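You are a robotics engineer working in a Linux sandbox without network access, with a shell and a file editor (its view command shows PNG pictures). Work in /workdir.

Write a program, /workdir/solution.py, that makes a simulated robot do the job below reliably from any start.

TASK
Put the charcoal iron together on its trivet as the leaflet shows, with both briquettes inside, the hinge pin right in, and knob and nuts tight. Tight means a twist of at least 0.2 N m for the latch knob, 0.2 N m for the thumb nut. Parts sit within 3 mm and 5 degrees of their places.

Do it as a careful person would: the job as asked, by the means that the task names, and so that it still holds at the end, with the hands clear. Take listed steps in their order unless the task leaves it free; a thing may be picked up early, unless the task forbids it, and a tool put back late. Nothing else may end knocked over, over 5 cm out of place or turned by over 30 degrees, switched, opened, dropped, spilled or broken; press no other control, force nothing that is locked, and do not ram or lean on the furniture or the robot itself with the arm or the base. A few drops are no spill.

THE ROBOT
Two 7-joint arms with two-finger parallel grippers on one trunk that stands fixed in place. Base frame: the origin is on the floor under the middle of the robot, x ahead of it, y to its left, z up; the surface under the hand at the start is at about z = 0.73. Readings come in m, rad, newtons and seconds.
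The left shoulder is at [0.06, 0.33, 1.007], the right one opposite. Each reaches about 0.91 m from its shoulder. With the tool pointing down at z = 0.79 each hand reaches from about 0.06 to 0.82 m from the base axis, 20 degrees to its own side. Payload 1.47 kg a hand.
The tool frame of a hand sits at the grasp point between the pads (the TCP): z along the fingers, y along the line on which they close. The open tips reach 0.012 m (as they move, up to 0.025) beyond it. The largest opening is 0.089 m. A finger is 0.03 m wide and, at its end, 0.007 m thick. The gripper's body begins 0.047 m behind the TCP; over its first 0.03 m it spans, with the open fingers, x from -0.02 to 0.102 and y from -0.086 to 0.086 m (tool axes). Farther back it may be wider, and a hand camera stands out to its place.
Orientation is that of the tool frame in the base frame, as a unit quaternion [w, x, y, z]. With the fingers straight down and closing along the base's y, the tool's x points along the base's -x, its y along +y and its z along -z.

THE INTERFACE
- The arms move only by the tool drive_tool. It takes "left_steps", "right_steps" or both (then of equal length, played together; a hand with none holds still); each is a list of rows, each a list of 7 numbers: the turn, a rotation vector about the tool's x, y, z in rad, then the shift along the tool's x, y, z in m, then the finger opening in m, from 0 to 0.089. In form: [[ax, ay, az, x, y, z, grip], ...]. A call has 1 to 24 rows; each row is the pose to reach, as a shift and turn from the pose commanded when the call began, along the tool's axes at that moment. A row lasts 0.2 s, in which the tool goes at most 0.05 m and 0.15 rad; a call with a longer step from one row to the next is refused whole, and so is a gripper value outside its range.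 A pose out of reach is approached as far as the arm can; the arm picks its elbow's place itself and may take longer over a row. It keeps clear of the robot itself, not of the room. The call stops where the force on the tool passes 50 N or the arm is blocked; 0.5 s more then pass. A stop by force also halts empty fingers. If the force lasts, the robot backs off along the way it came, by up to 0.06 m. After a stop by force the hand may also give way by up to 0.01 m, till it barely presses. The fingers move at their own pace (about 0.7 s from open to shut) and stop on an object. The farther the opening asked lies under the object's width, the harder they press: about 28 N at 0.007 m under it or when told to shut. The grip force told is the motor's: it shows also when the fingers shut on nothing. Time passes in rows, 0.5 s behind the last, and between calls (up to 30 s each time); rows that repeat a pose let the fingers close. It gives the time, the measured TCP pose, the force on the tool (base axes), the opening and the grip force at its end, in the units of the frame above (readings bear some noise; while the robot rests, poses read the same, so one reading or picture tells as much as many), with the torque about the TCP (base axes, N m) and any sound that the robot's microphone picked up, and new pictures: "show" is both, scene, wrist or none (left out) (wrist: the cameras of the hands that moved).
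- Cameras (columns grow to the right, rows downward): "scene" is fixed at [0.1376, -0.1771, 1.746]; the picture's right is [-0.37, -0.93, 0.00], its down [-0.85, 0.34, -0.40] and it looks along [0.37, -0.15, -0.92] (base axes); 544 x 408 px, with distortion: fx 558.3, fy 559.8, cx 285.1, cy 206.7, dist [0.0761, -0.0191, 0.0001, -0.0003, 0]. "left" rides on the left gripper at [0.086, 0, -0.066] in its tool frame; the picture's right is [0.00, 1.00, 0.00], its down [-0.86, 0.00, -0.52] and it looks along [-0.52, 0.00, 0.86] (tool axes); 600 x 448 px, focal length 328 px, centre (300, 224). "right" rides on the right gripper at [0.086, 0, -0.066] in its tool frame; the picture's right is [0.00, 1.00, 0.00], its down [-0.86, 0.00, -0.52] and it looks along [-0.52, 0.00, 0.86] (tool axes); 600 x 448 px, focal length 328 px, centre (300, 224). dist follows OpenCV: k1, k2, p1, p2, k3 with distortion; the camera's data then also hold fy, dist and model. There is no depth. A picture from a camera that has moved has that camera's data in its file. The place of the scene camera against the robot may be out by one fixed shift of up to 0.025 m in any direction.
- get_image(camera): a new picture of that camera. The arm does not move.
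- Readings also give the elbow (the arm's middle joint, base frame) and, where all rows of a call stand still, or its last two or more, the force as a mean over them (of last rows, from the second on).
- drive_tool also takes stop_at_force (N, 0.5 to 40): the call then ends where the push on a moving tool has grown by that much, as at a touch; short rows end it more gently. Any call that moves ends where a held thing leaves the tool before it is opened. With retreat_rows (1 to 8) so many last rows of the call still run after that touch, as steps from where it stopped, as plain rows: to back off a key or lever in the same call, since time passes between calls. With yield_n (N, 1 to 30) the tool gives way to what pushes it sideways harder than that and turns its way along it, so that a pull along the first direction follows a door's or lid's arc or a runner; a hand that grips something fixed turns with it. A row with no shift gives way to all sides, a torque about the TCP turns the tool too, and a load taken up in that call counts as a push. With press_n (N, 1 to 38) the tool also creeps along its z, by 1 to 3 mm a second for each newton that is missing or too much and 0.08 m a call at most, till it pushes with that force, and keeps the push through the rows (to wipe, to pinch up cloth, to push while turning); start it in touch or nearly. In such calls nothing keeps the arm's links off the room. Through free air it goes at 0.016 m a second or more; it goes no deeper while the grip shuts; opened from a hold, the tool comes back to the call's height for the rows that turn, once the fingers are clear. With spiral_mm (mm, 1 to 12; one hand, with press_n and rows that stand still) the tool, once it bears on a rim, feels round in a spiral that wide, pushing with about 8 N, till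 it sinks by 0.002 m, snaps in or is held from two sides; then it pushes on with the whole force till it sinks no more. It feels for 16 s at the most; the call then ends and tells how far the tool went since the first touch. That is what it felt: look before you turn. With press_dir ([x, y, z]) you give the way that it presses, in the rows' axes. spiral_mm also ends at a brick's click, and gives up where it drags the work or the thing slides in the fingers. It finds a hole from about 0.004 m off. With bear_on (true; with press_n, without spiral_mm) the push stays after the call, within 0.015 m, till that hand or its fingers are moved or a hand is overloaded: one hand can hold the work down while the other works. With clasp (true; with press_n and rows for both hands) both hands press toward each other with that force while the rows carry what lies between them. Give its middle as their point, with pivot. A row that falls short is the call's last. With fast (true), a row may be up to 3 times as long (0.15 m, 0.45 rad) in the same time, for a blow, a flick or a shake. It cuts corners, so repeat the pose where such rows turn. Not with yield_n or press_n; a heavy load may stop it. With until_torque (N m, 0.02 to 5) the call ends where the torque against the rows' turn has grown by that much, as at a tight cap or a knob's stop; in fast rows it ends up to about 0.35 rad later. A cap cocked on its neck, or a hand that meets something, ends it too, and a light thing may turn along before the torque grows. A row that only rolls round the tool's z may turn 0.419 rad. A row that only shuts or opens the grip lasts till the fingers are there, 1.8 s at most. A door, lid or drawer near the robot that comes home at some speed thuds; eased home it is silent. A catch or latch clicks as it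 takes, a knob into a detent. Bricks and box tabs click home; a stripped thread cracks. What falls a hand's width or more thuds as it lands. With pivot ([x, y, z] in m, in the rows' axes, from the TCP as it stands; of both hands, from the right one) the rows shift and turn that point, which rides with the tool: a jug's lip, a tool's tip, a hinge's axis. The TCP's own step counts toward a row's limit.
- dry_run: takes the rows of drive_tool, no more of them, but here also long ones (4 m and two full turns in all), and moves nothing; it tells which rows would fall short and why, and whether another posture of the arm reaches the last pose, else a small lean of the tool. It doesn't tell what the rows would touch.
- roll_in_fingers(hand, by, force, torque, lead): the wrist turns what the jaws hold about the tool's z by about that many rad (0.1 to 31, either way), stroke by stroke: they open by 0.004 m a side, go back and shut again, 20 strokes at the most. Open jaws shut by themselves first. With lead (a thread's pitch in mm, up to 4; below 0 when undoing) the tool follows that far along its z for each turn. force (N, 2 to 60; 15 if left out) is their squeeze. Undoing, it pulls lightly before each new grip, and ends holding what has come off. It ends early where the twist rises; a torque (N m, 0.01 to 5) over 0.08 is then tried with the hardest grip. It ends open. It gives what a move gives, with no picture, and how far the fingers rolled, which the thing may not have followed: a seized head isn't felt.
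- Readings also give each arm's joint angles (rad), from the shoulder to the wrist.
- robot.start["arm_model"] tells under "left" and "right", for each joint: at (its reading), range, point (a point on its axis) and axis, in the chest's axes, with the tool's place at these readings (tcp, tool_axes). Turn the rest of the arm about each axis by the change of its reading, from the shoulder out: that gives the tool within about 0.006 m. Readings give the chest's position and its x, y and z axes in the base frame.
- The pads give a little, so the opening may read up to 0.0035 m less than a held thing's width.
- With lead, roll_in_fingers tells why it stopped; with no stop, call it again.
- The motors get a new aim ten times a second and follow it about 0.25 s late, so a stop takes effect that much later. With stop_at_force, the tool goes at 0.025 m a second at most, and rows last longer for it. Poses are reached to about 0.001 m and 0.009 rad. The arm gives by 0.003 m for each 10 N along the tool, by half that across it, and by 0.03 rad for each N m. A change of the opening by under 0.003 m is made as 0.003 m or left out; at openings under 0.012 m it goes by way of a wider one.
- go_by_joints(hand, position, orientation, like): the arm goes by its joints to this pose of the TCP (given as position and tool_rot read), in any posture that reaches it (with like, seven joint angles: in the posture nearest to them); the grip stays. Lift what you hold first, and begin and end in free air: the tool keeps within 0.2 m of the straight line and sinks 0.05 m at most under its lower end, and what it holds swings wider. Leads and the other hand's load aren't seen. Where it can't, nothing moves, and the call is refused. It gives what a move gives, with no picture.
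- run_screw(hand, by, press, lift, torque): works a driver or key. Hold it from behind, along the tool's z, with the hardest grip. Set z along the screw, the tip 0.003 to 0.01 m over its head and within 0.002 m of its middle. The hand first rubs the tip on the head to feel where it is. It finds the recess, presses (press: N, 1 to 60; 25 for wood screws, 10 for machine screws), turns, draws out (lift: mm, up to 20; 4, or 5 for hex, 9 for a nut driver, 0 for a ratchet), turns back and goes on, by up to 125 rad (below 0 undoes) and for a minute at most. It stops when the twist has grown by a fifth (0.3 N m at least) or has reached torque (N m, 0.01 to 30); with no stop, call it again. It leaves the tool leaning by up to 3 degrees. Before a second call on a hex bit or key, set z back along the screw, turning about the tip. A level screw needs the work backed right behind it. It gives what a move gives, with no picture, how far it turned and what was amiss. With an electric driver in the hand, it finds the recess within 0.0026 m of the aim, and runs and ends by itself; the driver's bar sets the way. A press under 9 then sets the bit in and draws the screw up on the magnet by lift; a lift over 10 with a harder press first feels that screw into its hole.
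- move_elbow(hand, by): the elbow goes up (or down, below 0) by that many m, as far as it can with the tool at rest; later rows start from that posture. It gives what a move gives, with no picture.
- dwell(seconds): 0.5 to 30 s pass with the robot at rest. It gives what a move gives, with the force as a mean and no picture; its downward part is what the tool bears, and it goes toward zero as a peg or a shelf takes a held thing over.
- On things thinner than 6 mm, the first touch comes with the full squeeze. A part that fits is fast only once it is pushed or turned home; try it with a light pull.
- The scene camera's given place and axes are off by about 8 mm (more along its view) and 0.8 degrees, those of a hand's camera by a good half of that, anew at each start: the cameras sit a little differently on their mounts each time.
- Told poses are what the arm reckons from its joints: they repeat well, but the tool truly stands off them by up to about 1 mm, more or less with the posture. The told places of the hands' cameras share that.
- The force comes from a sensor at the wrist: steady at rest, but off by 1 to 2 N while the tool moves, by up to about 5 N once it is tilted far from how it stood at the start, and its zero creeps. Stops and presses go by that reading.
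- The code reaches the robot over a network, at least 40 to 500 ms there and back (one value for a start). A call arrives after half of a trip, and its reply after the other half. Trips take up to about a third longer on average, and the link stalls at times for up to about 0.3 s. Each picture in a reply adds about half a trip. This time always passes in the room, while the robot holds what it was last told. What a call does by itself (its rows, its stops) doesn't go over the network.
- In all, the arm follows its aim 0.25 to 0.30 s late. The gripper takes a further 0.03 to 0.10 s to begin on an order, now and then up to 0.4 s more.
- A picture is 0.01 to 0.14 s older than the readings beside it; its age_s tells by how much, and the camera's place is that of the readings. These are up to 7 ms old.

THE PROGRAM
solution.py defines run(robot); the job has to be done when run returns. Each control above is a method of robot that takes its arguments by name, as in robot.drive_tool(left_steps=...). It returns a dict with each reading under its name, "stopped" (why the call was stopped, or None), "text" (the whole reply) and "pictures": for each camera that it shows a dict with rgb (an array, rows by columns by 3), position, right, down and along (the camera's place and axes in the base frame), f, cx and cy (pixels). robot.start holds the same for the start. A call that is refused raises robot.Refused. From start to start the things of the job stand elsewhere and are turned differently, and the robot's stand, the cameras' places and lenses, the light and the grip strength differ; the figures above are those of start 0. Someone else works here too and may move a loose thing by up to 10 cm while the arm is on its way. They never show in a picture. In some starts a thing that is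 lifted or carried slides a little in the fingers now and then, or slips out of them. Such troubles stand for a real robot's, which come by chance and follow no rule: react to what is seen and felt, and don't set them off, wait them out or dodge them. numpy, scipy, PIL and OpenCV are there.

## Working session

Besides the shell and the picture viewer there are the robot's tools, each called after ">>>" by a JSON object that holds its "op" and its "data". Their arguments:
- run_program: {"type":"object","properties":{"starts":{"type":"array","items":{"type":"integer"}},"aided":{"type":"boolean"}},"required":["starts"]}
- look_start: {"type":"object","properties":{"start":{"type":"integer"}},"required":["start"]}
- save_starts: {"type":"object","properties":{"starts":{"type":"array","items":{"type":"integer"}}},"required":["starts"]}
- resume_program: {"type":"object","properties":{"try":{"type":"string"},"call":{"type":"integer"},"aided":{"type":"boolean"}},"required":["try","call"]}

Start 0 reads:
time: 0.0
left_position: [0.3889, -0.0459, 1.0906]
left_tool_rot: [0.0, 0.0, 1.0, 0.0]
left_contact_force: [0.0, 0.0, 0.0]
left_ft_torque: [0.0, 0.0, 0.0]
left_grip_width: 0.0889
left_gripper_force: 0.1
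left_joint angles: [0.778, 0.077, 0.079, 1.595, -0.005, 1.468, -2.285]
left_elbow: [0.1098, 0.275, 1.2949]
right_position: [0.2816, -0.4257, 1.0103]
right_tool_rot: [0.0, 0.0, 1.0, 0.0]
right_contact_force: [0.0, 0.0, 0.0]
right_ft_torque: [0.0, 0.0, 0.0]
right_grip_width: 0.0889
right_gripper_force: 0.1
right_joint angles: [-0.906, -0.916, 0.346, 2.583, 0.274, 1.449, 2.417]
right_elbow: [-0.051, -0.1598, 1.225]
chest position: [0.0002, -0.0001, 1.0072]
chest axes: [[1.0, 0.0004, 0.0], [-0.0004, 1.0, 0.0], [0.0, 0.0, 1.0]]
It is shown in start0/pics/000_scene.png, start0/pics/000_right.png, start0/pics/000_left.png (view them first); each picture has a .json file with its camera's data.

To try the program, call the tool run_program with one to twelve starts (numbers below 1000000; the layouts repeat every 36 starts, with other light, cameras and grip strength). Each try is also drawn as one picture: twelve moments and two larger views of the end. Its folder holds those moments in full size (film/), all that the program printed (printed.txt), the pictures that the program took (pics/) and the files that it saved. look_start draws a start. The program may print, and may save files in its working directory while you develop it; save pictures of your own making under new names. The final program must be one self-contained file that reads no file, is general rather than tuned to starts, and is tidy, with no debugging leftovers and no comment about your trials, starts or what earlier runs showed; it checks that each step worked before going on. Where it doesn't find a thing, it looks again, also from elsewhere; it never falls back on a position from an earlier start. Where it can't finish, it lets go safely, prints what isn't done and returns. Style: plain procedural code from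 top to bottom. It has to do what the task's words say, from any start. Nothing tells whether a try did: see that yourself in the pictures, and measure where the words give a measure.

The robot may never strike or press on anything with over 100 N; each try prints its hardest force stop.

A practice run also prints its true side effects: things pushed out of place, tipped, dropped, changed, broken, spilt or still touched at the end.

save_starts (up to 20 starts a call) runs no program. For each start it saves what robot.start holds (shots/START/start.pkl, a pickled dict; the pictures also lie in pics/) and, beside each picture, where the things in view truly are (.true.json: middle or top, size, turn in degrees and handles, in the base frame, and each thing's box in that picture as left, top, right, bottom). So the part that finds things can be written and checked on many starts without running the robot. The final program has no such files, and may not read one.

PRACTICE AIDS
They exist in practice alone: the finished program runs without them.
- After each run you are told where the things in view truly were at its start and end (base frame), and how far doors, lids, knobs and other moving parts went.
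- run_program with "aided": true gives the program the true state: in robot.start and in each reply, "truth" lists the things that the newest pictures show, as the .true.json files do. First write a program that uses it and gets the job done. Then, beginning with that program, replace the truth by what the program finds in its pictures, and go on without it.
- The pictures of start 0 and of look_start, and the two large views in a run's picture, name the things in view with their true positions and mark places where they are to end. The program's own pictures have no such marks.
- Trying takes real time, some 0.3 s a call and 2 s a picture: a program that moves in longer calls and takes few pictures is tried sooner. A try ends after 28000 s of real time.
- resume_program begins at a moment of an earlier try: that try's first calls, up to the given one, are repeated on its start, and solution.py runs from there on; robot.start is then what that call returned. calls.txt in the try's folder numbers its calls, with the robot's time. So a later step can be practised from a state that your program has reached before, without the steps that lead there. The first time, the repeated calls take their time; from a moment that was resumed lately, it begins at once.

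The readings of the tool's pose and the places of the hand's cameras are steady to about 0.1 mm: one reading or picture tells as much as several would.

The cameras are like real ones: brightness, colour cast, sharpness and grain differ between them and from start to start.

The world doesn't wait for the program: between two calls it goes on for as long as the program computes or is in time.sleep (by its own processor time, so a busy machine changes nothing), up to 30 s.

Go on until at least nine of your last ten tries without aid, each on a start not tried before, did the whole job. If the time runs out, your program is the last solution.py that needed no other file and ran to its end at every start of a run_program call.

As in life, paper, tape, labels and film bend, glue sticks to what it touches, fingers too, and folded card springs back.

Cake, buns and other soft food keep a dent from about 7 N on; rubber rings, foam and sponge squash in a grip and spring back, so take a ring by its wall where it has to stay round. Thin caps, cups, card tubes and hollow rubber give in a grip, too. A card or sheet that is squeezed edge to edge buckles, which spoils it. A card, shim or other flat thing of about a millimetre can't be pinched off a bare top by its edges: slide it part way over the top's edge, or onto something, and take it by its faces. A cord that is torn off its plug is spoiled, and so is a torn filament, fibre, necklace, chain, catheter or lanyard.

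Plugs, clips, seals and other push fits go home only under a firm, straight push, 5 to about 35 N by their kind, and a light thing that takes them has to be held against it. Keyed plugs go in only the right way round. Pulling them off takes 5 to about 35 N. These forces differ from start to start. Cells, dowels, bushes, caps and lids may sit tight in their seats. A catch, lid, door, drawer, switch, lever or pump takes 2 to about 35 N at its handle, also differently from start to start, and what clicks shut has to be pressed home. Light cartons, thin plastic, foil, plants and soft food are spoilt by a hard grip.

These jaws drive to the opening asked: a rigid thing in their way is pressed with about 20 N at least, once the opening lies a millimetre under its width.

```bash
cd /workdir; ls -laR . | head -50; cat start0/pics/*.json; nproc; free -g; python3 -c "import cv2, scipy, numpy; print(cv2.__version__, scipy.__version__, numpy.__version__)"
```

```text
.:
total 16
drwxr-xr-x  4 agent agent 4096 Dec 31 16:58 .
drwxr-xr-x 22 root  root  4096 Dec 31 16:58 ..
drwxr-xr-x  2 agent agent 4096 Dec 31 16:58 pics
drwxr-xr-x  3 agent agent 4096 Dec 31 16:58 start0

./pics:
total 8
drwxr-xr-x 2 agent agent 4096 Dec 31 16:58 .
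drwxr-xr-x 4 agent agent 4096 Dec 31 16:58 ..

./start0:
total 12
drwxr-xr-x 3 agent agent 4096 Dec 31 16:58 .
drwxr-xr-x 4 agent agent 4096 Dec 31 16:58 ..
drwxr-xr-x 2 agent agent 4096 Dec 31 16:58 pics

./start0/pics:
total 1168
drwxr-xr-x 2 agent agent   4096 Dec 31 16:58 .
drwxr-xr-x 3 agent agent   4096 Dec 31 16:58 ..
-rw-r--r-- 1 agent agent    193 Jan  1  1970 000_left.json
-rw-r--r-- 1 agent agent 420818 Jan  1  1970 000_left.png
-rw-r--r-- 1 agent agent    196 Jan  1  1970 000_right.json
-rw-r--r-- 1 agent agent 415097 Jan  1  1970 000_right.png
-rw-r--r-- 1 agent agent    277 Jan  1  1970 000_scene.json
-rw-r--r-- 1 agent agent 331890 Jan  1  1970 000_scene.png
{"position": [0.3015, -0.046, 1.1568], "right": [0.0003, 1.0, -0.0001], "down": [0.856, -0.0001, 0.517], "along": [0.517, -0.0002, -0.856], "f": 328.3, "cx": 300.0, "cy": 224.0, "age_s": 0.045}{"position": [0.1954, -0.4267, 1.0762], "right": [0.0004, 1.0, 0.0001], "down": [0.8561, -0.0005, 0.5168], "along": [0.5168, -0.0001, -0.8561], "f": 328.3, "cx": 300.0, "cy": 224.0, "age_s": 0.03}{"position": [0.1376, -0.1771, 1.746], "right": [-0.3738, -0.9275, 0.0], "down": [-0.8511, 0.343, -0.3974], "along": [0.3686, -0.1485, -0.9176], "f": 558.3, "cx": 285.1, "cy": 206.7, "fy": 559.8, "dist": [0.0761, -0.0191, 0.0001, -0.0003, 0], "model": "radial", "age_s": 0.062}2
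               total        used        free      shared  buff/cache   available
Mem:               3           0           3           0           0           3
Swap:              0           0           0
4.12.0 1.16.1 2.3.5
```

View /workdir/start0/pics/000_scene.png

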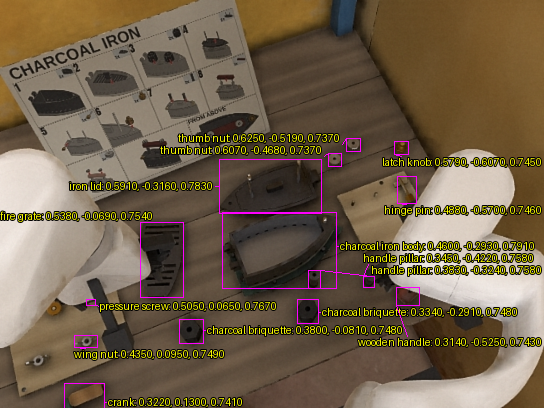

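View /workdir/start0/pics/000_right.png

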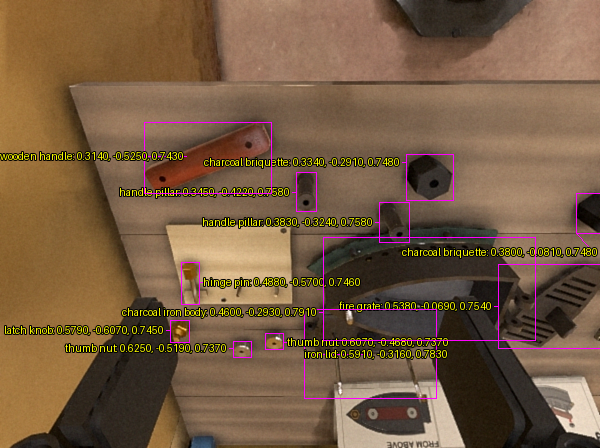

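View /workdir/start0/pics/000_left.png

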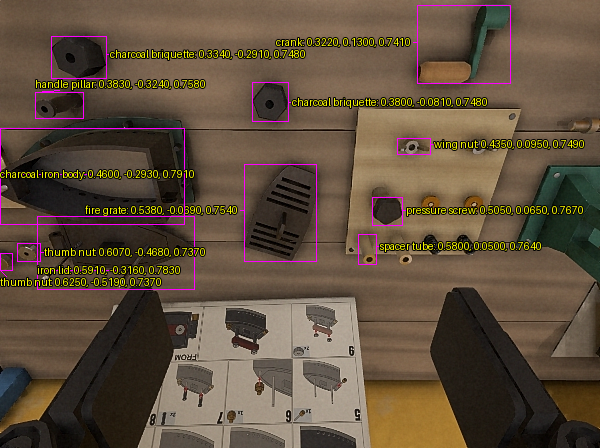

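>>> {"op": "save_starts", "data": {"starts": [0,1,2,3,4,5,6,7,8,9,10,11]}}

```text
shots/0: start.pkl, pics/000_scene.true.json, pics/000_right.true.json, pics/000_left.true.json
shots/1: start.pkl, pics/000_scene.true.json, pics/000_right.true.json, pics/000_left.true.json
shots/2: start.pkl, pics/000_scene.true.json, pics/000_right.true.json, pics/000_left.true.json
shots/3: start.pkl, pics/000_scene.true.json, pics/000_right.true.json, pics/000_left.true.json
shots/4: start.pkl, pics/000_scene.true.json, pics/000_right.true.json, pics/000_left.true.json
shots/5: start.pkl, pics/000_scene.true.json, pics/000_right.true.json, pics/000_left.true.json
shots/6: start.pkl, pics/000_scene.true.json, pics/000_right.true.json, pics/000_left.true.json
shots/7: start.pkl, pics/000_scene.true.json, pics/000_right.true.json, pics/000_left.true.json
shots/8: start.pkl, pics/000_scene.true.json, pics/000_right.true.json, pics/000_left.true.json
shots/9: start.pkl, pics/000_scene.true.json, pics/000_right.true.json, pics/000_left.true.json
shots/10: start.pkl, pics/000_scene.true.json, pics/000_right.true.json, pics/000_left.true.json
shots/11: start.pkl, pics/000_scene.true.json, pics/000_right.true.json, pics/000_left.true.json
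```

>>> {"op": "look_start", "data": {"start": 1}}

```text
time: 0.0
left_position: [0.3868, -0.0622, 1.1065]
left_tool_rot: [0.0, 0.001, 1.0, 0.0]
left_contact_force: [0.0, 0.0, 0.0]
left_ft_torque: [0.0, 0.0, 0.0]
left_grip_width: 0.0888
left_gripper_force: 0.0
left_joint angles: [0.812, 0.127, 0.072, 1.489, -0.009, 1.527, -2.26]
left_elbow: [0.119, 0.263, 1.2909]
right_position: [0.4167, -0.5207, 1.0515]
right_tool_rot: [0.0, 0.0, 1.0, 0.0]
right_contact_force: [0.0, 0.0, 0.0]
right_ft_torque: [0.0, 0.0, 0.0]
right_grip_width: 0.0888
right_gripper_force: 0.1
right_joint angles: [-1.169, -0.312, 0.585, 2.059, 0.175, 1.347, 2.494]
right_elbow: [0.0681, -0.2742, 1.2991]
chest position: [0.0, 0.0, 1.0071]
chest axes: [[1.0, 0.0, 0.0], [0.0, 1.0, 0.0], [0.0, 0.0, 1.0]]
pictures: runs/002_start1/pics/000_scene.png, runs/002_start1/pics/000_right.png, runs/002_start1/pics/000_left.png
```

```bash
cd /workdir; ls -R shots/0; python3 -c "
import json
for c in ['scene','right','left']:
    d=json.load(open(f'shots/0/pics/000_{c}.true.json'))
    print(c)
    if isinstance(d,dict):
        for k,v in d.items(): print(k,v)
    else:
        for v in d: print(v)
import pickle
s=pickle.load(open('shots/0/start.pkl','rb'))
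for k,v in s.items():
    if k!='pictures': print(k,v)
print({k:{a:(b if a!='rgb' else b.shape) for a,b in v.items()} for k,v in s['pictures'].items()})
"
```

```text
shots/0:
pics
start.pkl

shots/0/pics:
000_left.json
000_left.png
000_left.true.json
000_right.json
000_right.png
000_right.true.json
000_scene.json
000_scene.png
000_scene.true.json
scene
time_s 0.0
things [{'name': 'fire grate', 'centre': [0.538, -0.069, 0.754], 'size': [0.148, 0.082, 0.048], 'yaw': 160.0, 'tilt': 0, 'foot_top_z': [0.73, 0.778], 'box': [140, 222, 183, 297]}, {'name': 'charcoal briquette', 'centre': [0.38, -0.081, 0.748], 'size': [0.035, 0.04, 0.036], 'yaw': -132.0, 'tilt': 0, 'foot_top_z': [0.73, 0.766], 'box': [179, 319, 203, 343]}, {'name': 'charcoal briquette', 'centre': [0.334, -0.291, 0.748], 'size': [0.035, 0.04, 0.036], 'yaw': 91.0, 'tilt': 0, 'foot_top_z': [0.73, 0.766], 'box': [297, 299, 318, 323]}, {'name': 'iron lid', 'centre': [0.591, -0.316, 0.783], 'size': [0.215, 0.096, 0.106], 'yaw': 87.0, 'tilt': 0, 'foot_top_z': [0.73, 0.836], 'box': [219, 159, 321, 213]}, {'name': 'hinge pin', 'centre': [0.488, -0.57, 0.746], 'size': [0.018, 0.016, 0.065], 'yaw': -90.0, 'tilt': 90, 'foot_top_z': [0.738, 0.754], 'box': [397, 176, 416, 203]}, {'name': 'handle pillar', 'centre': [0.383, -0.324, 0.758], 'size': [0.018, 0.018, 0.056], 'yaw': 15.0, 'tilt': 0, 'foot_top_z': [0.73, 0.786], 'box': [308, 270, 320, 288]}, {'name': 'handle pillar', 'centre': [0.345, -0.422, 0.758], 'size': [0.018, 0.018, 0.056], 'yaw': 32.0, 'tilt': 0, 'foot_top_z': [0.73, 0.786], 'box': [363, 276, 374, 287]}, {'name': 'wooden handle', 'centre': [0.314, -0.525, 0.743], 'size': [0.136, 0.028, 0.026], 'yaw': 111.0, 'tilt': 0, 'foot_top_z': [0.73, 0.756], 'box': [396, 287, 419, 305]}, {'name': 'latch knob', 'centre':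 [0.579, -0.607, 0.745], 'size': [0.027, 0.027, 0.031], 'yaw': -10.0, 'tilt': 0, 'foot_top_z': [0.73, 0.761], 'box': [394, 141, 408, 154]}, {'name': 'thumb nut', 'centre': [0.607, -0.468, 0.737], 'size': [0.027, 0.027, 0.014], 'yaw': 101.0, 'tilt': 0, 'foot_top_z': [0.73, 0.744], 'box': [328, 153, 341, 166]}, {'name': 'thumb nut', 'centre': [0.625, -0.519, 0.737], 'size': [0.027, 0.027, 0.014], 'yaw': 146.0, 'tilt': 0, 'foot_top_z': [0.73, 0.744], 'box': [346, 138, 360, 151]}, {'name': 'charcoal iron body', 'centre': [0.46, -0.293, 0.791], 'size': [0.215, 0.096, 0.089], 'yaw': -90.0, 'tilt': 0, 'foot_top_z': [0.747, 0.836], 'box': [222, 212, 336, 288]}, {'name': 'pressure screw', 'centre': [0.505, 0.065, 0.767], 'size': [0.038, 0.038, 0.053], 'yaw': -90.0, 'tilt': 0, 'foot_top_z': [0.741, 0.794], 'box': [86, 299, 95, 305]}, {'name': 'wing nut', 'centre': [0.435, 0.095, 0.749], 'size': [0.04, 0.017, 0.022], 'yaw': -90.0, 'tilt': 0, 'foot_top_z': [0.738, 0.76], 'box': [74, 335, 97, 347]}, {'name': 'spacer tube', 'centre': [0.58, 0.05, 0.764], 'size': [0.017, 0.017, 0.053], 'yaw': -90.0, 'tilt': 0, 'foot_top_z': [0.738, 0.791]}, {'name': 'crank', 'centre': [0.322, 0.13, 0.741], 'size': [0.076, 0.022, 0.08], 'yaw': 0.0, 'tilt': 90, 'foot_top_z': [0.73, 0.752], 'box': [64, 383, 104, 423]}]
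right
time_s 0.0
things [{'name': 'fire grate', 'centre': [0.538, -0.069, 0.754], 'size': [0.148, 0.082, 0.048], 'yaw': 160.0, 'tilt': 0, 'foot_top_z': [0.73, 0.778], 'box': [498, 264, 600, 348]}, {'name': 'charcoal briquette', 'centre': [0.38, -0.081, 0.748], 'size': [0.035, 0.04, 0.036], 'yaw': -132.0, 'tilt': 0, 'foot_top_z': [0.73, 0.766], 'box': [576, 193, 600, 233]}, {'name': 'charcoal briquette', 'centre': [0.334, -0.291, 0.748], 'size': [0.035, 0.04, 0.036], 'yaw': 91.0, 'tilt': 0, 'foot_top_z': [0.73, 0.766], 'box': [406, 154, 453, 200]}, {'name': 'iron lid', 'centre': [0.591, -0.316, 0.783], 'size': [0.215, 0.096, 0.106], 'yaw': 87.0, 'tilt': 0, 'foot_top_z': [0.73, 0.836], 'box': [304, 309, 436, 398]}, {'name': 'hinge pin', 'centre': [0.488, -0.57, 0.746], 'size': [0.018, 0.016, 0.065], 'yaw': -90.0, 'tilt': 90, 'foot_top_z': [0.738, 0.754], 'box': [181, 262, 199, 304]}, {'name': 'handle pillar', 'centre': [0.383, -0.324, 0.758], 'size': [0.018, 0.018, 0.056], 'yaw': 15.0, 'tilt': 0, 'foot_top_z': [0.73, 0.786], 'box': [379, 202, 409, 242]}, {'name': 'handle pillar', 'centre': [0.345, -0.422, 0.758], 'size': [0.018, 0.018, 0.056], 'yaw': 32.0, 'tilt': 0, 'foot_top_z': [0.73, 0.786], 'box': [296, 172, 316, 211]}, {'name': 'wooden handle', 'centre': [0.314, -0.525, 0.743], 'size': [0.136, 0.028, 0.026], 'yaw': 111.0, 'tilt': 0, 'foot_top_z': [0.73, 0.756], 'box': [144, 122, 271, 193]}, {'name': 'latch knob', 'centre': [0.579, -0.607, 0.745], 'size': [0.027, 0.027, 0.031], 'yaw': -10.0, 'tilt': 0, 'foot_top_z': [0.73, 0.761], 'box': [170, 320, 189, 342]}, {'name': 'thumb nut', 'centre': [0.607, -0.468, 0.737], 'size': [0.027, 0.027, 0.014], 'yaw': 101.0, 'tilt': 0, 'foot_top_z': [0.73, 0.744], 'box': [265, 333, 283, 349]}, {'name': 'thumb nut', 'centre': [0.625,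 -0.519, 0.737], 'size': [0.027, 0.027, 0.014], 'yaw': 146.0, 'tilt': 0, 'foot_top_z': [0.73, 0.744], 'box': [233, 341, 251, 357]}, {'name': 'charcoal iron body', 'centre': [0.46, -0.293, 0.791], 'size': [0.215, 0.096, 0.089], 'yaw': -90.0, 'tilt': 0, 'foot_top_z': [0.747, 0.836], 'box': [323, 237, 535, 340]}, {'name': 'pressure screw', 'centre': [0.505, 0.065, 0.767], 'size': [0.038, 0.038, 0.053], 'yaw': -90.0, 'tilt': 0, 'foot_top_z': [0.741, 0.794]}, {'name': 'wing nut', 'centre': [0.435, 0.095, 0.749], 'size': [0.04, 0.017, 0.022], 'yaw': -90.0, 'tilt': 0, 'foot_top_z': [0.738, 0.76]}, {'name': 'spacer tube', 'centre': [0.58, 0.05, 0.764], 'size': [0.017, 0.017, 0.053], 'yaw': -90.0, 'tilt': 0, 'foot_top_z': [0.738, 0.791]}, {'name': 'crank', 'centre': [0.322, 0.13, 0.741], 'size': [0.076, 0.022, 0.08], 'yaw': 0.0, 'tilt': 90, 'foot_top_z': [0.73, 0.752]}]
left
time_s 0.0
things [{'name': 'fire grate', 'centre': [0.538, -0.069, 0.754], 'size': [0.148, 0.082, 0.048], 'yaw': 160.0, 'tilt': 0, 'foot_top_z': [0.73, 0.778], 'box': [244, 164, 316, 261]}, {'name': 'charcoal briquette', 'centre': [0.38, -0.081, 0.748], 'size': [0.035, 0.04, 0.036], 'yaw': -132.0, 'tilt': 0, 'foot_top_z': [0.73, 0.766], 'box': [252, 82, 288, 121]}, {'name': 'charcoal briquette', 'centre': [0.334, -0.291, 0.748], 'size': [0.035, 0.04, 0.036], 'yaw': 91.0, 'tilt': 0, 'foot_top_z': [0.73, 0.766], 'box': [51, 36, 106, 78]}, {'name': 'iron lid', 'centre': [0.591, -0.316, 0.783], 'size': [0.215, 0.096, 0.106], 'yaw': 87.0, 'tilt': 0, 'foot_top_z': [0.73, 0.836], 'box': [37, 216, 194, 289]}, {'name': 'hinge pin', 'centre': [0.488, -0.57, 0.746], 'size': [0.018, 0.016, 0.065], 'yaw': -90.0, 'tilt': 90, 'foot_top_z': [0.738, 0.754]}, {'name': 'handle pillar', 'centre': [0.383, -0.324, 0.758], 'size':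 [0.018, 0.018, 0.056], 'yaw': 15.0, 'tilt': 0, 'foot_top_z': [0.73, 0.786], 'box': [35, 92, 83, 118]}, {'name': 'handle pillar', 'centre': [0.345, -0.422, 0.758], 'size': [0.018, 0.018, 0.056], 'yaw': 32.0, 'tilt': 0, 'foot_top_z': [0.73, 0.786]}, {'name': 'wooden handle', 'centre': [0.314, -0.525, 0.743], 'size': [0.136, 0.028, 0.026], 'yaw': 111.0, 'tilt': 0, 'foot_top_z': [0.73, 0.756]}, {'name': 'latch knob', 'centre': [0.579, -0.607, 0.745], 'size': [0.027, 0.027, 0.031], 'yaw': -10.0, 'tilt': 0, 'foot_top_z': [0.73, 0.761]}, {'name': 'thumb nut', 'centre': [0.607, -0.468, 0.737], 'size': [0.027, 0.027, 0.014], 'yaw': 101.0, 'tilt': 0, 'foot_top_z': [0.73, 0.744], 'box': [17, 243, 40, 261]}, {'name': 'thumb nut', 'centre': [0.625, -0.519, 0.737], 'size': [0.027, 0.027, 0.014], 'yaw': 146.0, 'tilt': 0, 'foot_top_z': [0.73, 0.744], 'box': [0, 253, 12, 270]}, {'name': 'charcoal iron body', 'centre': [0.46, -0.293, 0.791], 'size': [0.215, 0.096, 0.089], 'yaw': -90.0, 'tilt': 0, 'foot_top_z': [0.747, 0.836], 'box': [0, 128, 184, 224]}, {'name': 'pressure screw', 'centre': [0.505, 0.065, 0.767], 'size': [0.038, 0.038, 0.053], 'yaw': -90.0, 'tilt': 0, 'foot_top_z': [0.741, 0.794], 'box': [372, 197, 402, 225]}, {'name': 'wing nut', 'centre': [0.435, 0.095, 0.749], 'size': [0.04, 0.017, 0.022], 'yaw': -90.0, 'tilt': 0, 'foot_top_z': [0.738, 0.76], 'box': [397, 138, 430, 154]}, {'name': 'spacer tube', 'centre': [0.58, 0.05, 0.764], 'size': [0.017, 0.017, 0.053], 'yaw': -90.0, 'tilt': 0, 'foot_top_z': [0.738, 0.791], 'box': [358, 234, 376, 264]}, {'name': 'crank', 'centre': [0.322, 0.13, 0.741], 'size': [0.076, 0.022, 0.08], 'yaw': 0.0, 'tilt': 90, 'foot_top_z': [0.73, 0.752], 'box': [417, 5, 510, 83]}]
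stopped None
text time: 0.0
left_position: [0.3889, -0.0459, 1.0906]
left_tool_rot: [0.0, 0.0, 1.0, 0.0]
left_contact_force: [0.0, 0.0, 0.0]
left_ft_torque: [0.0, 0.0, 0.0]
left_grip_width: 0.0889
left_gripper_force: 0.1
left_joint angles: [0.778, 0.077, 0.079, 1.595, -0.005, 1.468, -2.285]
left_elbow: [0.1098, 0.275, 1.2949]
right_position: [0.2816, -0.4257, 1.0103]
right_tool_rot: [0.0, 0.0, 1.0, 0.0]
right_contact_force: [0.0, 0.0, 0.0]
right_ft_torque: [0.0, 0.0, 0.0]
right_grip_width: 0.0889
right_gripper_force: 0.1
right_joint angles: [-0.906, -0.916, 0.346, 2.583, 0.274, 1.449, 2.417]
right_elbow: [-0.051, -0.1598, 1.225]
chest position: [0.0002, -0.0001, 1.0072]
chest axes: [[1.0, 0.0004, 0.0], [-0.0004, 1.0, 0.0], [0.0, 0.0, 1.0]]
time 0.0
left_position [0.3889, -0.0459, 1.0906]
left_tool_rot [0.0, 0.0, 1.0, 0.0]
left_contact_force [0.0, 0.0, 0.0]
left_ft_torque [0.0, 0.0, 0.0]
left_grip_width 0.0889
left_gripper_force 0.1
left_joint angles [0.778, 0.077, 0.079, 1.595, -0.005, 1.468, -2.285]
left_elbow [0.1098, 0.275, 1.2949]
right_position [0.2816, -0.4257, 1.0103]
right_tool_rot [0.0, 0.0, 1.0, 0.0]
right_contact_force [0.0, 0.0, 0.0]
right_ft_torque [0.0, 0.0, 0.0]
right_grip_width 0.0889
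right_gripper_force 0.1
right_joint angles [-0.906, -0.916, 0.346, 2.583, 0.274, 1.449, 2.417]
right_elbow [-0.051, -0.1598, 1.225]
chest position [0.0002, -0.0001, 1.0072]
chest axes [[1.0, 0.0004, 0.0], [-0.0004, 1.0, 0.0], [0.0, 0.0, 1.0]]
arm_model {'left': {'at': [0.77807, 0.07714, 0.07837, 1.59575, -0.00576, 1.46835, -2.28446], 'range': [[-3.05433, 3.05433], [-2.02458, 2.05949], [-3.05433, 3.05433], [-0.05236, 3.15905], [-3.05433, 3.05433], [-1.65806, 3.10669], [-3.05433, 3.05433]], 'point': [[0.06, 0.33, 0.0], [0.06, 0.33, 0.0], [0.0761, 0.3141, 0.2921], [0.1104, 0.2746, 0.2881], [0.339, 0.0114, 0.3303], [0.339, 0.0114, 0.3303], [0.3888, -0.046, 0.2334]], 'axis': [[0.0, 0.0, -1.0], [0.7019, 0.7123, 0.0], [-0.0549, 0.0541, -0.997], [0.7553, 0.6554, -0.006], [-0.6515, 0.7518, 0.1018], [0.7557, 0.6549, -0.0004], [0.0, 0.0006, 1.0]], 'slides': [False, False, False, False, False, False, False], 'tcp': [0.3888, -0.0461, 0.0836], 'tool_axes': [[-1.0, -0.0004, 0.0], [-0.0004, 1.0, -0.0006], [0.0, -0.0006, -1.0]]}, 'right': {'at': [-0.9053, -0.91595, 0.34523, 2.58309, 0.27349, 1.4495, 2.41746], 'range': [[-3.05433, 3.05433], [-2.02458, 2.05949], [-3.05433, 3.05433], [-0.05236, 3.15905], [-3.05433, 3.05433], [-1.65806, 3.10669], [-3.05433, 3.05433]], 'point': [[0.06, -0.33, 0.0], [0.06, -0.33, 0.0], [-0.0835, -0.1472, 0.1784], [-0.0509, -0.1599, 0.2176], [0.2245, -0.3753, 0.2503], [0.2245, -0.3753, 0.2503], [0.2814, -0.4257, 0.1533]], 'axis': [[0.0, 0.0, 1.0], [0.7867, 0.6174, 0.0], [-0.4897, 0.624, 0.609], [0.613, 0.7431, -0.2684], [0.7438, -0.6573, -0.1209], [0.6622, 0.7493, -0.0003], [-0.0001, -0.0003, -1.0]], 'slides': [False, False, False, False, False, False, False], 'tcp': [0.2814, -0.4257, 0.0035], 'tool_axes': [[-1.0, -0.0004, 0.0001], [-0.0004, 1.0, -0.0003], [-0.0001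, -0.0003, -1.0]]}}
{'scene': {'position': array([ 0.1376, -0.1771,  1.746 ]), 'right': array([-0.3738, -0.9275,  0.    ]), 'down': array([-0.8511,  0.343 , -0.3974]), 'along': array([ 0.3686, -0.1485, -0.9176]), 'f': 558.3, 'cx': 285.1, 'cy': 206.7, 'fy': 559.8, 'dist': array([ 0.0761, -0.0191,  0.0001, -0.0003,  0.    ]), 'model': 'radial', 'age_s': 0.062, 'rgb': (408, 544, 3)}, 'right': {'position': array([ 0.1954, -0.4267,  1.0762]), 'right': array([4.e-04, 1.e+00, 1.e-04]), 'down': array([ 8.561e-01, -5.000e-04,  5.168e-01]), 'along': array([ 5.168e-01, -1.000e-04, -8.561e-01]), 'f': 328.3, 'cx': 300.0, 'cy': 224.0, 'age_s': 0.03, 'rgb': (448, 600, 3)}, 'left': {'position': array([ 0.3015, -0.046 ,  1.1568]), 'right': array([ 3.e-04,  1.e+00, -1.e-04]), 'down': array([ 8.56e-01, -1.00e-04,  5.17e-01]), 'along': array([ 5.17e-01, -2.00e-04, -8.56e-01]), 'f': 328.3, 'cx': 300.0, 'cy': 224.0, 'age_s': 0.045, 'rgb': (448, 600, 3)}}
```

View /workdir/runs/002_start1/pics/000_scene.png

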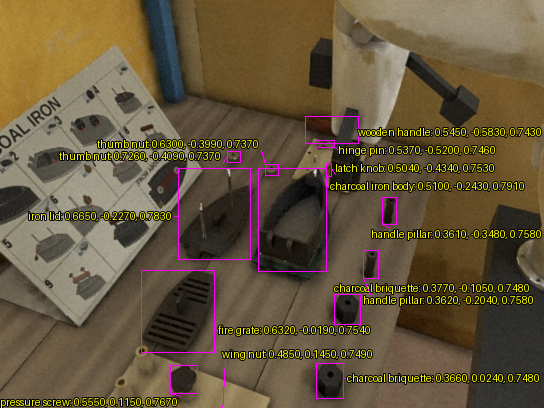

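```bash
cd /workdir; mkdir -p tools tmp; cat > tools/mont.py <<'E'
import sys, cv2, numpy as np
out=sys.argv[1]; cols=int(sys.argv[2]); sc=float(sys.argv[3]); fs=sys.argv[4:]
ims=[cv2.imread(f) for f in fs]
ims=[cv2.resize(i,None,fx=sc,fy=sc,interpolation=cv2.INTER_CUBIC if sc>1 else cv2.INTER_AREA) for i in ims]
h=max(i.shape[0] for i in ims); w=max(i.shape[1] for i in ims)
rows=(len(ims)+cols-1)//cols
M=np.zeros((rows*h,cols*w,3),np.uint8)
for k,i in enumerate(ims):
    r,c=divmod(k,cols); M[r*h:r*h+i.shape[0],c*w:c*w+i.shape[1]]=i
    cv2.putText(M,'/'.join(fs[k].split('/')[-3:]).replace('/pics',''),(c*w+4,r*h+14),0,0.45,(0,255,255),1)
cv2.imwrite(out,M)
E
python3 tools/mont.py tmp/m.png 3 1 shots/{0,1,2,3,4,5,6,7,8}/pics/000_scene.png
cat > tools/truths.py <<'E'
import json,sys,glob
for s in sys.argv[1:]:
    seen={}
    for c in ['scene','right','left']:
        d=json.load(open(f'shots/{s}/pics/000_{c}.true.json'))
        for t in d['things']:
            seen[(t['name'],tuple(t['centre']))]=t
    print('start',s, json.load(open(f'shots/{s}/pics/000_scene.json'))['position'])
    for k in sorted(seen):
        t=seen[k]
        print('   ',t['name'],t['centre'],t['yaw'],t['tilt'],t['foot_top_z'])
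E
python3 tools/truths.py 1 2 3 4 5
```

```text
start 1 [0.2999, 0.4101, 1.462]
    charcoal briquette [0.366, 0.024, 0.748] -61.0 0 [0.73, 0.766]
    charcoal briquette [0.377, -0.105, 0.748] -122.0 0 [0.73, 0.766]
    charcoal iron body [0.51, -0.243, 0.791] -90.0 0 [0.747, 0.836]
    crank [0.372, 0.18, 0.741] 0.0 90 [0.73, 0.752]
    fire grate [0.632, -0.019, 0.754] -88.0 0 [0.73, 0.778]
    handle pillar [0.361, -0.348, 0.758] 164.0 0 [0.73, 0.786]
    handle pillar [0.362, -0.204, 0.758] -101.0 0 [0.73, 0.786]
    hinge pin [0.537, -0.52, 0.746] -90.0 90 [0.738, 0.754]
    iron lid [0.665, -0.227, 0.783] -95.0 0 [0.73, 0.836]
    latch knob [0.504, -0.434, 0.753] -62.0 0 [0.738, 0.769]
    pressure screw [0.555, 0.115, 0.767] -90.0 0 [0.741, 0.794]
    thumb nut [0.63, -0.399, 0.737] 112.0 0 [0.73, 0.744]
    thumb nut [0.726, -0.409, 0.737] 62.0 0 [0.73, 0.744]
    wing nut [0.485, 0.145, 0.749] -90.0 0 [0.738, 0.76]
    wooden handle [0.545, -0.583, 0.743] -2.0 0 [0.73, 0.756]
start 2 [0.3409, -0.3826, 1.7443]
    charcoal briquette [0.361, -0.158, 0.748] -179.0 0 [0.73, 0.766]
    charcoal briquette [0.525, -0.001, 0.748] -69.0 0 [0.73, 0.766]
    charcoal iron body [0.51, -0.243, 0.791] -90.0 0 [0.747, 0.836]
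    crank [0.372, 0.18, 0.741] 0.0 90 [0.73, 0.752]
    fire grate [0.64, -0.01, 0.754] 82.0 0 [0.73, 0.778]
    handle pillar [0.406, -0.142, 0.758] -23.0 0 [0.73, 0.786]
    handle pillar [0.668, -0.494, 0.758] -47.0 0 [0.73, 0.786]
    hinge pin [0.538, -0.52, 0.746] -90.0 90 [0.738, 0.754]
    iron lid [0.65, -0.22, 0.783] -104.0 0 [0.73, 0.836]
    latch knob [0.403, -0.523, 0.745] -35.0 0 [0.73, 0.761]
    pressure screw [0.555, 0.115, 0.767] -90.0 0 [0.741, 0.794]
    spacer tube [0.63, 0.1, 0.764] -90.0 0 [0.738, 0.791]
    thumb nut [0.53, -0.446, 0.745] 118.0 0 [0.738, 0.752]
    thumb nut [0.675, -0.37, 0.737] 24.0 0 [0.73, 0.744]
    wing nut [0.485, 0.145, 0.749] -90.0 0 [0.738, 0.76]
    wooden handle [0.377, -0.332, 0.743] -79.0 0 [0.73, 0.756]
start 3 [-0.1828, 0.5009, 2.2403]
    charcoal briquette [0.309, -0.067, 0.748] 110.0 0 [0.73, 0.766]
    charcoal briquette [0.375, -0.089, 0.748] 170.0 0 [0.73, 0.766]
    charcoal iron body [0.46, -0.243, 0.791] -90.0 0 [0.747, 0.836]
    crank [0.322, 0.18, 0.741] 0.0 90 [0.73, 0.752]
    fire grate [0.485, -0.032, 0.754] 85.0 0 [0.73, 0.778]
    handle pillar [0.541, -0.333, 0.758] 69.0 0 [0.73, 0.786]
    handle pillar [0.574, -0.495, 0.758] 40.0 0 [0.73, 0.786]
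    hinge pin [0.487, -0.52, 0.746] -90.0 90 [0.738, 0.754]
    iron lid [0.63, -0.217, 0.783] -91.0 0 [0.73, 0.836]
    latch knob [0.406, -0.505, 0.753] -19.0 0 [0.738, 0.769]
    pressure screw [0.505, 0.115, 0.767] -90.0 0 [0.741, 0.794]
    spacer tube [0.58, 0.1, 0.764] -90.0 0 [0.738, 0.791]
    thumb nut [0.471, -0.451, 0.745] -62.0 0 [0.738, 0.752]
    thumb nut [0.486, -0.396, 0.745] 75.0 0 [0.738, 0.752]
    wing nut [0.435, 0.145, 0.749] -90.0 0 [0.738, 0.76]
    wooden handle [0.324, -0.334, 0.743] 34.0 0 [0.73, 0.756]
start 4 [0.2542, -0.2217, 1.7669]
    charcoal briquette [0.385, 0.076, 0.748] 61.0 0 [0.73, 0.766]
    charcoal briquette [0.411, -0.14, 0.748] -23.0 0 [0.73, 0.766]
    charcoal iron body [0.51, -0.243, 0.791] -90.0 0 [0.747, 0.836]
    crank [0.372, 0.18, 0.741] 0.0 90 [0.73, 0.752]
    fire grate [0.559, -0.012, 0.754] 179.0 0 [0.73, 0.778]
    handle pillar [0.372, -0.44, 0.758] 11.0 0 [0.73, 0.786]
    handle pillar [0.676, -0.141, 0.758] -170.0 0 [0.73, 0.786]
    hinge pin [0.537, -0.52, 0.746] -90.0 90 [0.738, 0.754]
    iron lid [0.66, -0.421, 0.783] -97.0 0 [0.73, 0.836]
    latch knob [0.451, -0.552, 0.747] 62.0 9 [0.729, 0.765]
    pressure screw [0.555, 0.115, 0.767] -90.0 0 [0.741, 0.794]
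    spacer tube [0.63, 0.1, 0.764] -90.0 0 [0.738, 0.791]
    thumb nut [0.452, -0.376, 0.737] -90.0 0 [0.73, 0.744]
    thumb nut [0.518, -0.442, 0.745] -101.0 0 [0.738, 0.752]
    wing nut [0.485, 0.145, 0.749] -90.0 0 [0.738, 0.76]
    wooden handle [0.386, -0.269, 0.743] 112.0 0 [0.73, 0.756]
start 5 [0.4057, -0.3105, 1.7329]
    charcoal briquette [0.472, -0.049, 0.748] 45.0 0 [0.73, 0.766]
    charcoal briquette [0.51, 0.053, 0.748] 177.0 0 [0.73, 0.766]
    charcoal iron body [0.61, -0.243, 0.791] -90.0 0 [0.747, 0.836]
    crank [0.472, 0.18, 0.741] 0.0 90 [0.73, 0.752]
    fire grate [0.711, -0.027, 0.754] 169.0 0 [0.73, 0.778]
    handle pillar [0.482, -0.374, 0.758] 163.0 0 [0.73, 0.786]
    handle pillar [0.499, -0.177, 0.758] -119.0 0 [0.73, 0.786]
    hinge pin [0.638, -0.52, 0.746] -90.0 90 [0.738, 0.754]
    iron lid [0.752, -0.29, 0.783] -85.0 0 [0.73, 0.836]
    latch knob [0.557, -0.453, 0.753] 39.0 0 [0.738, 0.769]
    pressure screw [0.655, 0.115, 0.767] -90.0 0 [0.741, 0.794]
    thumb nut [0.635, -0.422, 0.745] -78.0 0 [0.738, 0.752]
    thumb nut [0.67, -0.472, 0.745] 45.0 0 [0.738, 0.752]
    wing nut [0.585, 0.145, 0.749] -90.0 0 [0.738, 0.76]
    wing nut [0.585, 0.23, 0.749] -90.0 0 [0.738, 0.76]
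    wooden handle [0.481, -0.487, 0.743] -99.0 0 [0.73, 0.756]
```

View /workdir/tmp/m.png

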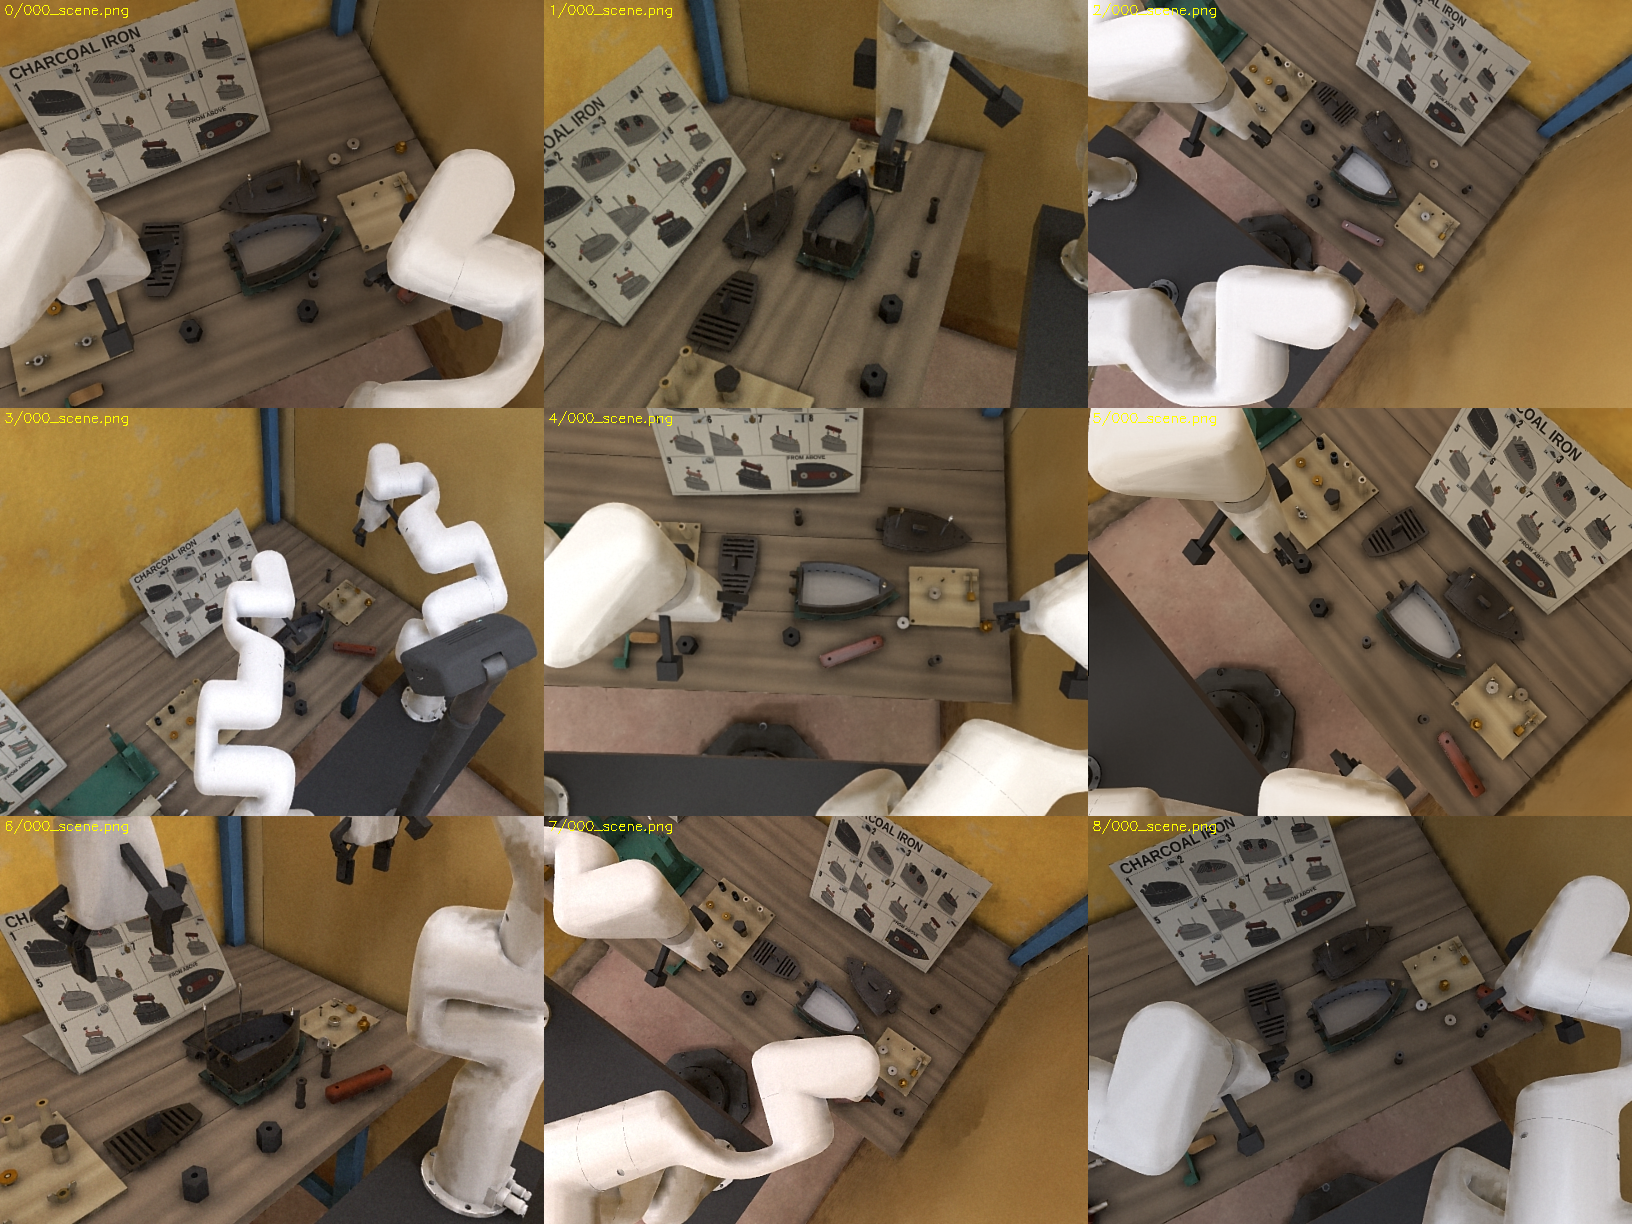

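```bash
cd /workdir; mkdir -p dev; cat > dev/base.py <<'E'
import numpy as np, cv2, pickle, time
from scipy.spatial.transform import Rotation as Rot

S = {}

def quat_mat(q):
    return Rot.from_quat([q[1], q[2], q[3], q[0]]).as_matrix()

def pose(h):
    r = S['r']
    return np.array(r[h + '_position'], float), quat_mat(r[h + '_tool_rot'])

def down(yaw=0.0, pitch=0.0):
    """Tool pointing down, yaw (deg) about the vertical; pitch (deg) leans the fingers away from the camera side."""
    return Rot.from_euler('z', yaw, degrees=True).as_matrix() @ Rot.from_euler('y', -pitch, degrees=True).as_matrix() @ np.diag([-1., 1, -1])

def call(name, **kw):
    r = getattr(S['robot'], name)(**kw)
    if 'left_position' in r:
        S['r'] = r
    return r

def move(h, p=None, R=None, grip=None, step=0.045, turn=0.14, show=None, **kw):
    if grip is None:
        grip = S['grip'][h]
    S['grip'][h] = grip
    p0, R0 = pose(h)
    p = p0 if p is None else np.array(p, float)
    R = R0 if R is None else R
    d = R0.T @ (p - p0); w = Rot.from_matrix(R0.T @ R).as_rotvec()
    n = max(1, int(np.ceil(max(np.linalg.norm(d) / step, np.linalg.norm(w) / turn))))
    if n > 24:
        f = 24 / n * 0.98
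        move(h, p0 + (p - p0) * f, R0 @ Rot.from_rotvec(w * f).as_matrix(), grip, step, turn, **kw)
        if S['r']['stopped']: return S['r']
        return move(h, p, R, grip, step, turn, show, **kw)
    rows = [[*(w * k / n), *(d * k / n), grip] for k in range(1, n + 1)]
    if show: kw['show'] = show
    r = call('drive_tool', **{h + '_steps': [[float(x) for x in q] for q in rows]}, **kw)
    if r['stopped']: print('STOPPED', r['stopped'])
    return r

def snap(h, name):
    r = S['robot'].get_image(camera=h)
    pic = r['pictures'][h]
    pickle.dump({'pic': pic, 'pose': pose(h) if h != 'scene' else None, 'truth': r.get('truth')}, open(name + '.pkl', 'wb'))
    cv2.imwrite(name + '.png', pic['rgb'][:, :, ::-1])
    return pic

def init(robot):
    S['robot'] = robot; S['r'] = robot.start; S['grip'] = {'left': 0.089, 'right': 0.089}

def cam_at(h, target, dist, yaw, pitch):
    """TCP pose that puts the camera dist from target, looking at it."""
    R = down(yaw, pitch)
    c = np.array(target) - dist * (R @ np.array([-0.517, 0, 0.856]))
    return c - R @ np.array([0.086, 0, -0.066]), R
E
cat > dev/e1.py <<'E'
def run(robot):
    init(robot)
    print(robot.start.get('truth'))
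    print([m for m in dir(robot) if not m.startswith('_')])
    r = move('left', [0.35, 0.25, 1.05])
    print(r['text']); print({k: v for k, v in r.items() if k not in ('text', 'pictures')})
    snap('scene', 'a_scene')
    move('right', [0.45, -0.3, 1.05])
    for i, (t, d) in enumerate([([0.85, -0.2, 0.88], 0.38), ([0.85, -0.28, 0.85], 0.25), ([0.85, -0.1, 0.85], 0.25)]):
        p, R = cam_at('right', t, d, 0, 25)
        print(p)
        r = move('right', p, R)
        print(pose('right')[0])
        snap('right', 'leaf%d' % i)
E
cat dev/base.py dev/e1.py > solution.py
```

```text
(no output)
```

>>> {"op": "run_program", "data": {"starts": [0], "aided": true}}

```text
start 0: the program ran to its end; ended at 12 s after 9 calls; force stops 0; side effects: none; picture: runs/003_start0/film.png
truly, at the start (base frame, m): fire grate middle [0.538, -0.069, 0.754], turned 160.0 degrees; charcoal briquette middle [0.38, -0.081, 0.748], turned -132.0 degrees; charcoal briquette middle [0.334, -0.291, 0.748], turned 91.0 degrees; iron lid middle [0.591, -0.316, 0.783], turned 87.0 degrees; hinge pin middle [0.488, -0.57, 0.746], turned -90.0 degrees; handle pillar middle [0.383, -0.324, 0.758], turned 15.0 degrees; handle pillar middle [0.345, -0.422, 0.758], turned 32.0 degrees; wooden handle middle [0.314, -0.525, 0.743], turned 111.0 degrees; latch knob middle [0.579, -0.607, 0.745], turned -10.0 degrees; thumb nut middle [0.607, -0.468, 0.737], turned 101.0 degrees; thumb nut middle [0.625, -0.519, 0.737], turned 146.0 degrees; charcoal iron body middle [0.46, -0.293, 0.791], turned -90.0 degrees; pressure screw middle [0.505, 0.065, 0.767], turned -90.0 degrees; wing nut middle [0.435, 0.095, 0.749], turned -90.0 degrees; spacer tube middle [0.58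, 0.05, 0.764], turned -90.0 degrees; crank middle [0.322, 0.13, 0.741], turned 0.0 degrees
truly, at the end (base frame, m): fire grate middle [0.538, -0.069, 0.754], turned 160.0 degrees; charcoal briquette middle [0.38, -0.081, 0.748], turned -132.0 degrees; charcoal briquette middle [0.334, -0.291, 0.748], turned 91.0 degrees; iron lid middle [0.591, -0.316, 0.783], turned 87.0 degrees; hinge pin middle [0.488, -0.57, 0.746], turned -90.0 degrees; handle pillar middle [0.383, -0.324, 0.758], turned 15.0 degrees; handle pillar middle [0.345, -0.422, 0.758], turned 32.0 degrees; wooden handle middle [0.314, -0.525, 0.743], turned 111.0 degrees; latch knob middle [0.579, -0.607, 0.745], turned -10.0 degrees; thumb nut middle [0.607, -0.468, 0.737], turned 101.0 degrees; thumb nut middle [0.625, -0.519, 0.737], turned 146.0 degrees; leaflet middle [0.809, -0.156, 0.863], turned -87.0 degrees; spacer tube middle [0.58, 0.05, 0.764], turned -90.0 degrees; wing nut middle [0.435, 0.18, 0.749], turned -90.0 degrees; spacer tube middle [0.58, 0.1, 0.764], turned -90.0 degrees; crank middle [0.322, 0.13, 0.741], turned 0.0 degrees
, 'truth': [{'name': 'fire grate', 'centre': [0.538, -0.069, 0.754], 'size': [0.148, 0.082, 0.048], 'yaw': 160.0, 'tilt': 0, 'foot_top_z': [0.73, 0.778]}, {'name': 'charcoal briquette', 'centre': [0.38, -0.081, 0.748], 'size': [0.035, 0.04, 0.036], 'yaw': -132.0, 'tilt': 0, 'foot_top_z': [0.73, 0.766]}, {'name': 'charcoal briquette', 'centre': [0.334, -0.291, 0.748], 'size': [0.035, 0.04, 0.036], 'yaw': 91.0, 'tilt': 0, 'foot_top_z': [0.73, 0.766]}, {'name': 'iron lid', 'centre': [0.591, -0.316, 0.783], 'size': [0.215, 0.096, 0.106], 'yaw': 87.0, 'tilt': 0, 'foot_top_z': [0.73, 0.836]}, {'name': 'hinge pin', 'centre': [0.488, -0.57, 0.746], 'size':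 [0.018, 0.016, 0.065], 'yaw': -90.0, 'tilt': 90, 'foot_top_z': [0.738, 0.754]}, {'name': 'handle pillar', 'centre': [0.383, -0.324, 0.758], 'size': [0.018, 0.018, 0.056], 'yaw': 15.0, 'tilt': 0, 'foot_top_z': [0.73, 0.786]}, {'name': 'handle pillar', 'centre': [0.345, -0.422, 0.758], 'size': [0.018, 0.018, 0.056], 'yaw': 32.0, 'tilt': 0, 'foot_top_z': [0.73, 0.786]}, {'name': 'wooden handle', 'centre': [0.314, -0.525, 0.743], 'size': [0.136, 0.028, 0.026], 'yaw': 111.0, 'tilt': 0, 'foot_top_z': [0.73, 0.756]}, {'name': 'latch knob', 'centre': [0.579, -0.607, 0.745], 'size': [0.027, 0.027, 0.031], 'yaw': -10.0, 'tilt': 0, 'foot_top_z': [0.73, 0.761]}, {'name': 'thumb nut', 'centre': [0.607, -0.468, 0.737], 'size': [0.027, 0.027, 0.014], 'yaw': 101.0, 'tilt': 0, 'foot_top_z': [0.73, 0.744]}, {'name': 'thumb nut', 'centre': [0.625, -0.519, 0.737], 'size': [0.027, 0.027, 0.014], 'yaw': 146.0, 'tilt': 0, 'foot_top_z': [0.73, 0.744]}, {'name': 'wing nut', 'centre': [0.435, 0.18, 0.749], 'size': [0.04, 0.017, 0.022], 'yaw': -90.0, 'tilt': 0, 'foot_top_z': [0.738, 0.76]}, {'name': 'charcoal iron body', 'centre': [0.46, -0.293, 0.791], 'size': [0.215, 0.096, 0.089], 'yaw': -90.0, 'tilt': 0, 'foot_top_z': [0.747, 0.836]}, {'name': 'crank', 'centre': [0.322, 0.13, 0.741], 'size': [0.076, 0.022, 0.08], 'yaw': 0.0, 'tilt': 90, 'foot_top_z': [0.73, 0.752]}, {'name': 'thick washer', 'centre': [0.515, 0.195, 0.749], 'size': [0.024, 0.024, 0.004], 'yaw': -90.0, 'tilt': 0, 'foot_top_z': [0.747, 0.751]}, {'name': 'wing nut', 'centre': [0.435, 0.095, 0.749], 'size': [0.04, 0.017, 0.022], 'yaw': -90.0, 'tilt': 0, 'foot_top_z': [0.738, 0.76]}]}
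[ 0.64031278 -0.2         1.06830507]
[ 0.6402 -0.2     1.069 ]
[ 0.74825469 -0.28        0.96585531]
[ 0.7491 -0.2796  0.9662]
[ 0.74825469 -0.1         0.96585531]
[ 0.7478 -0.1007  0.9665]
```

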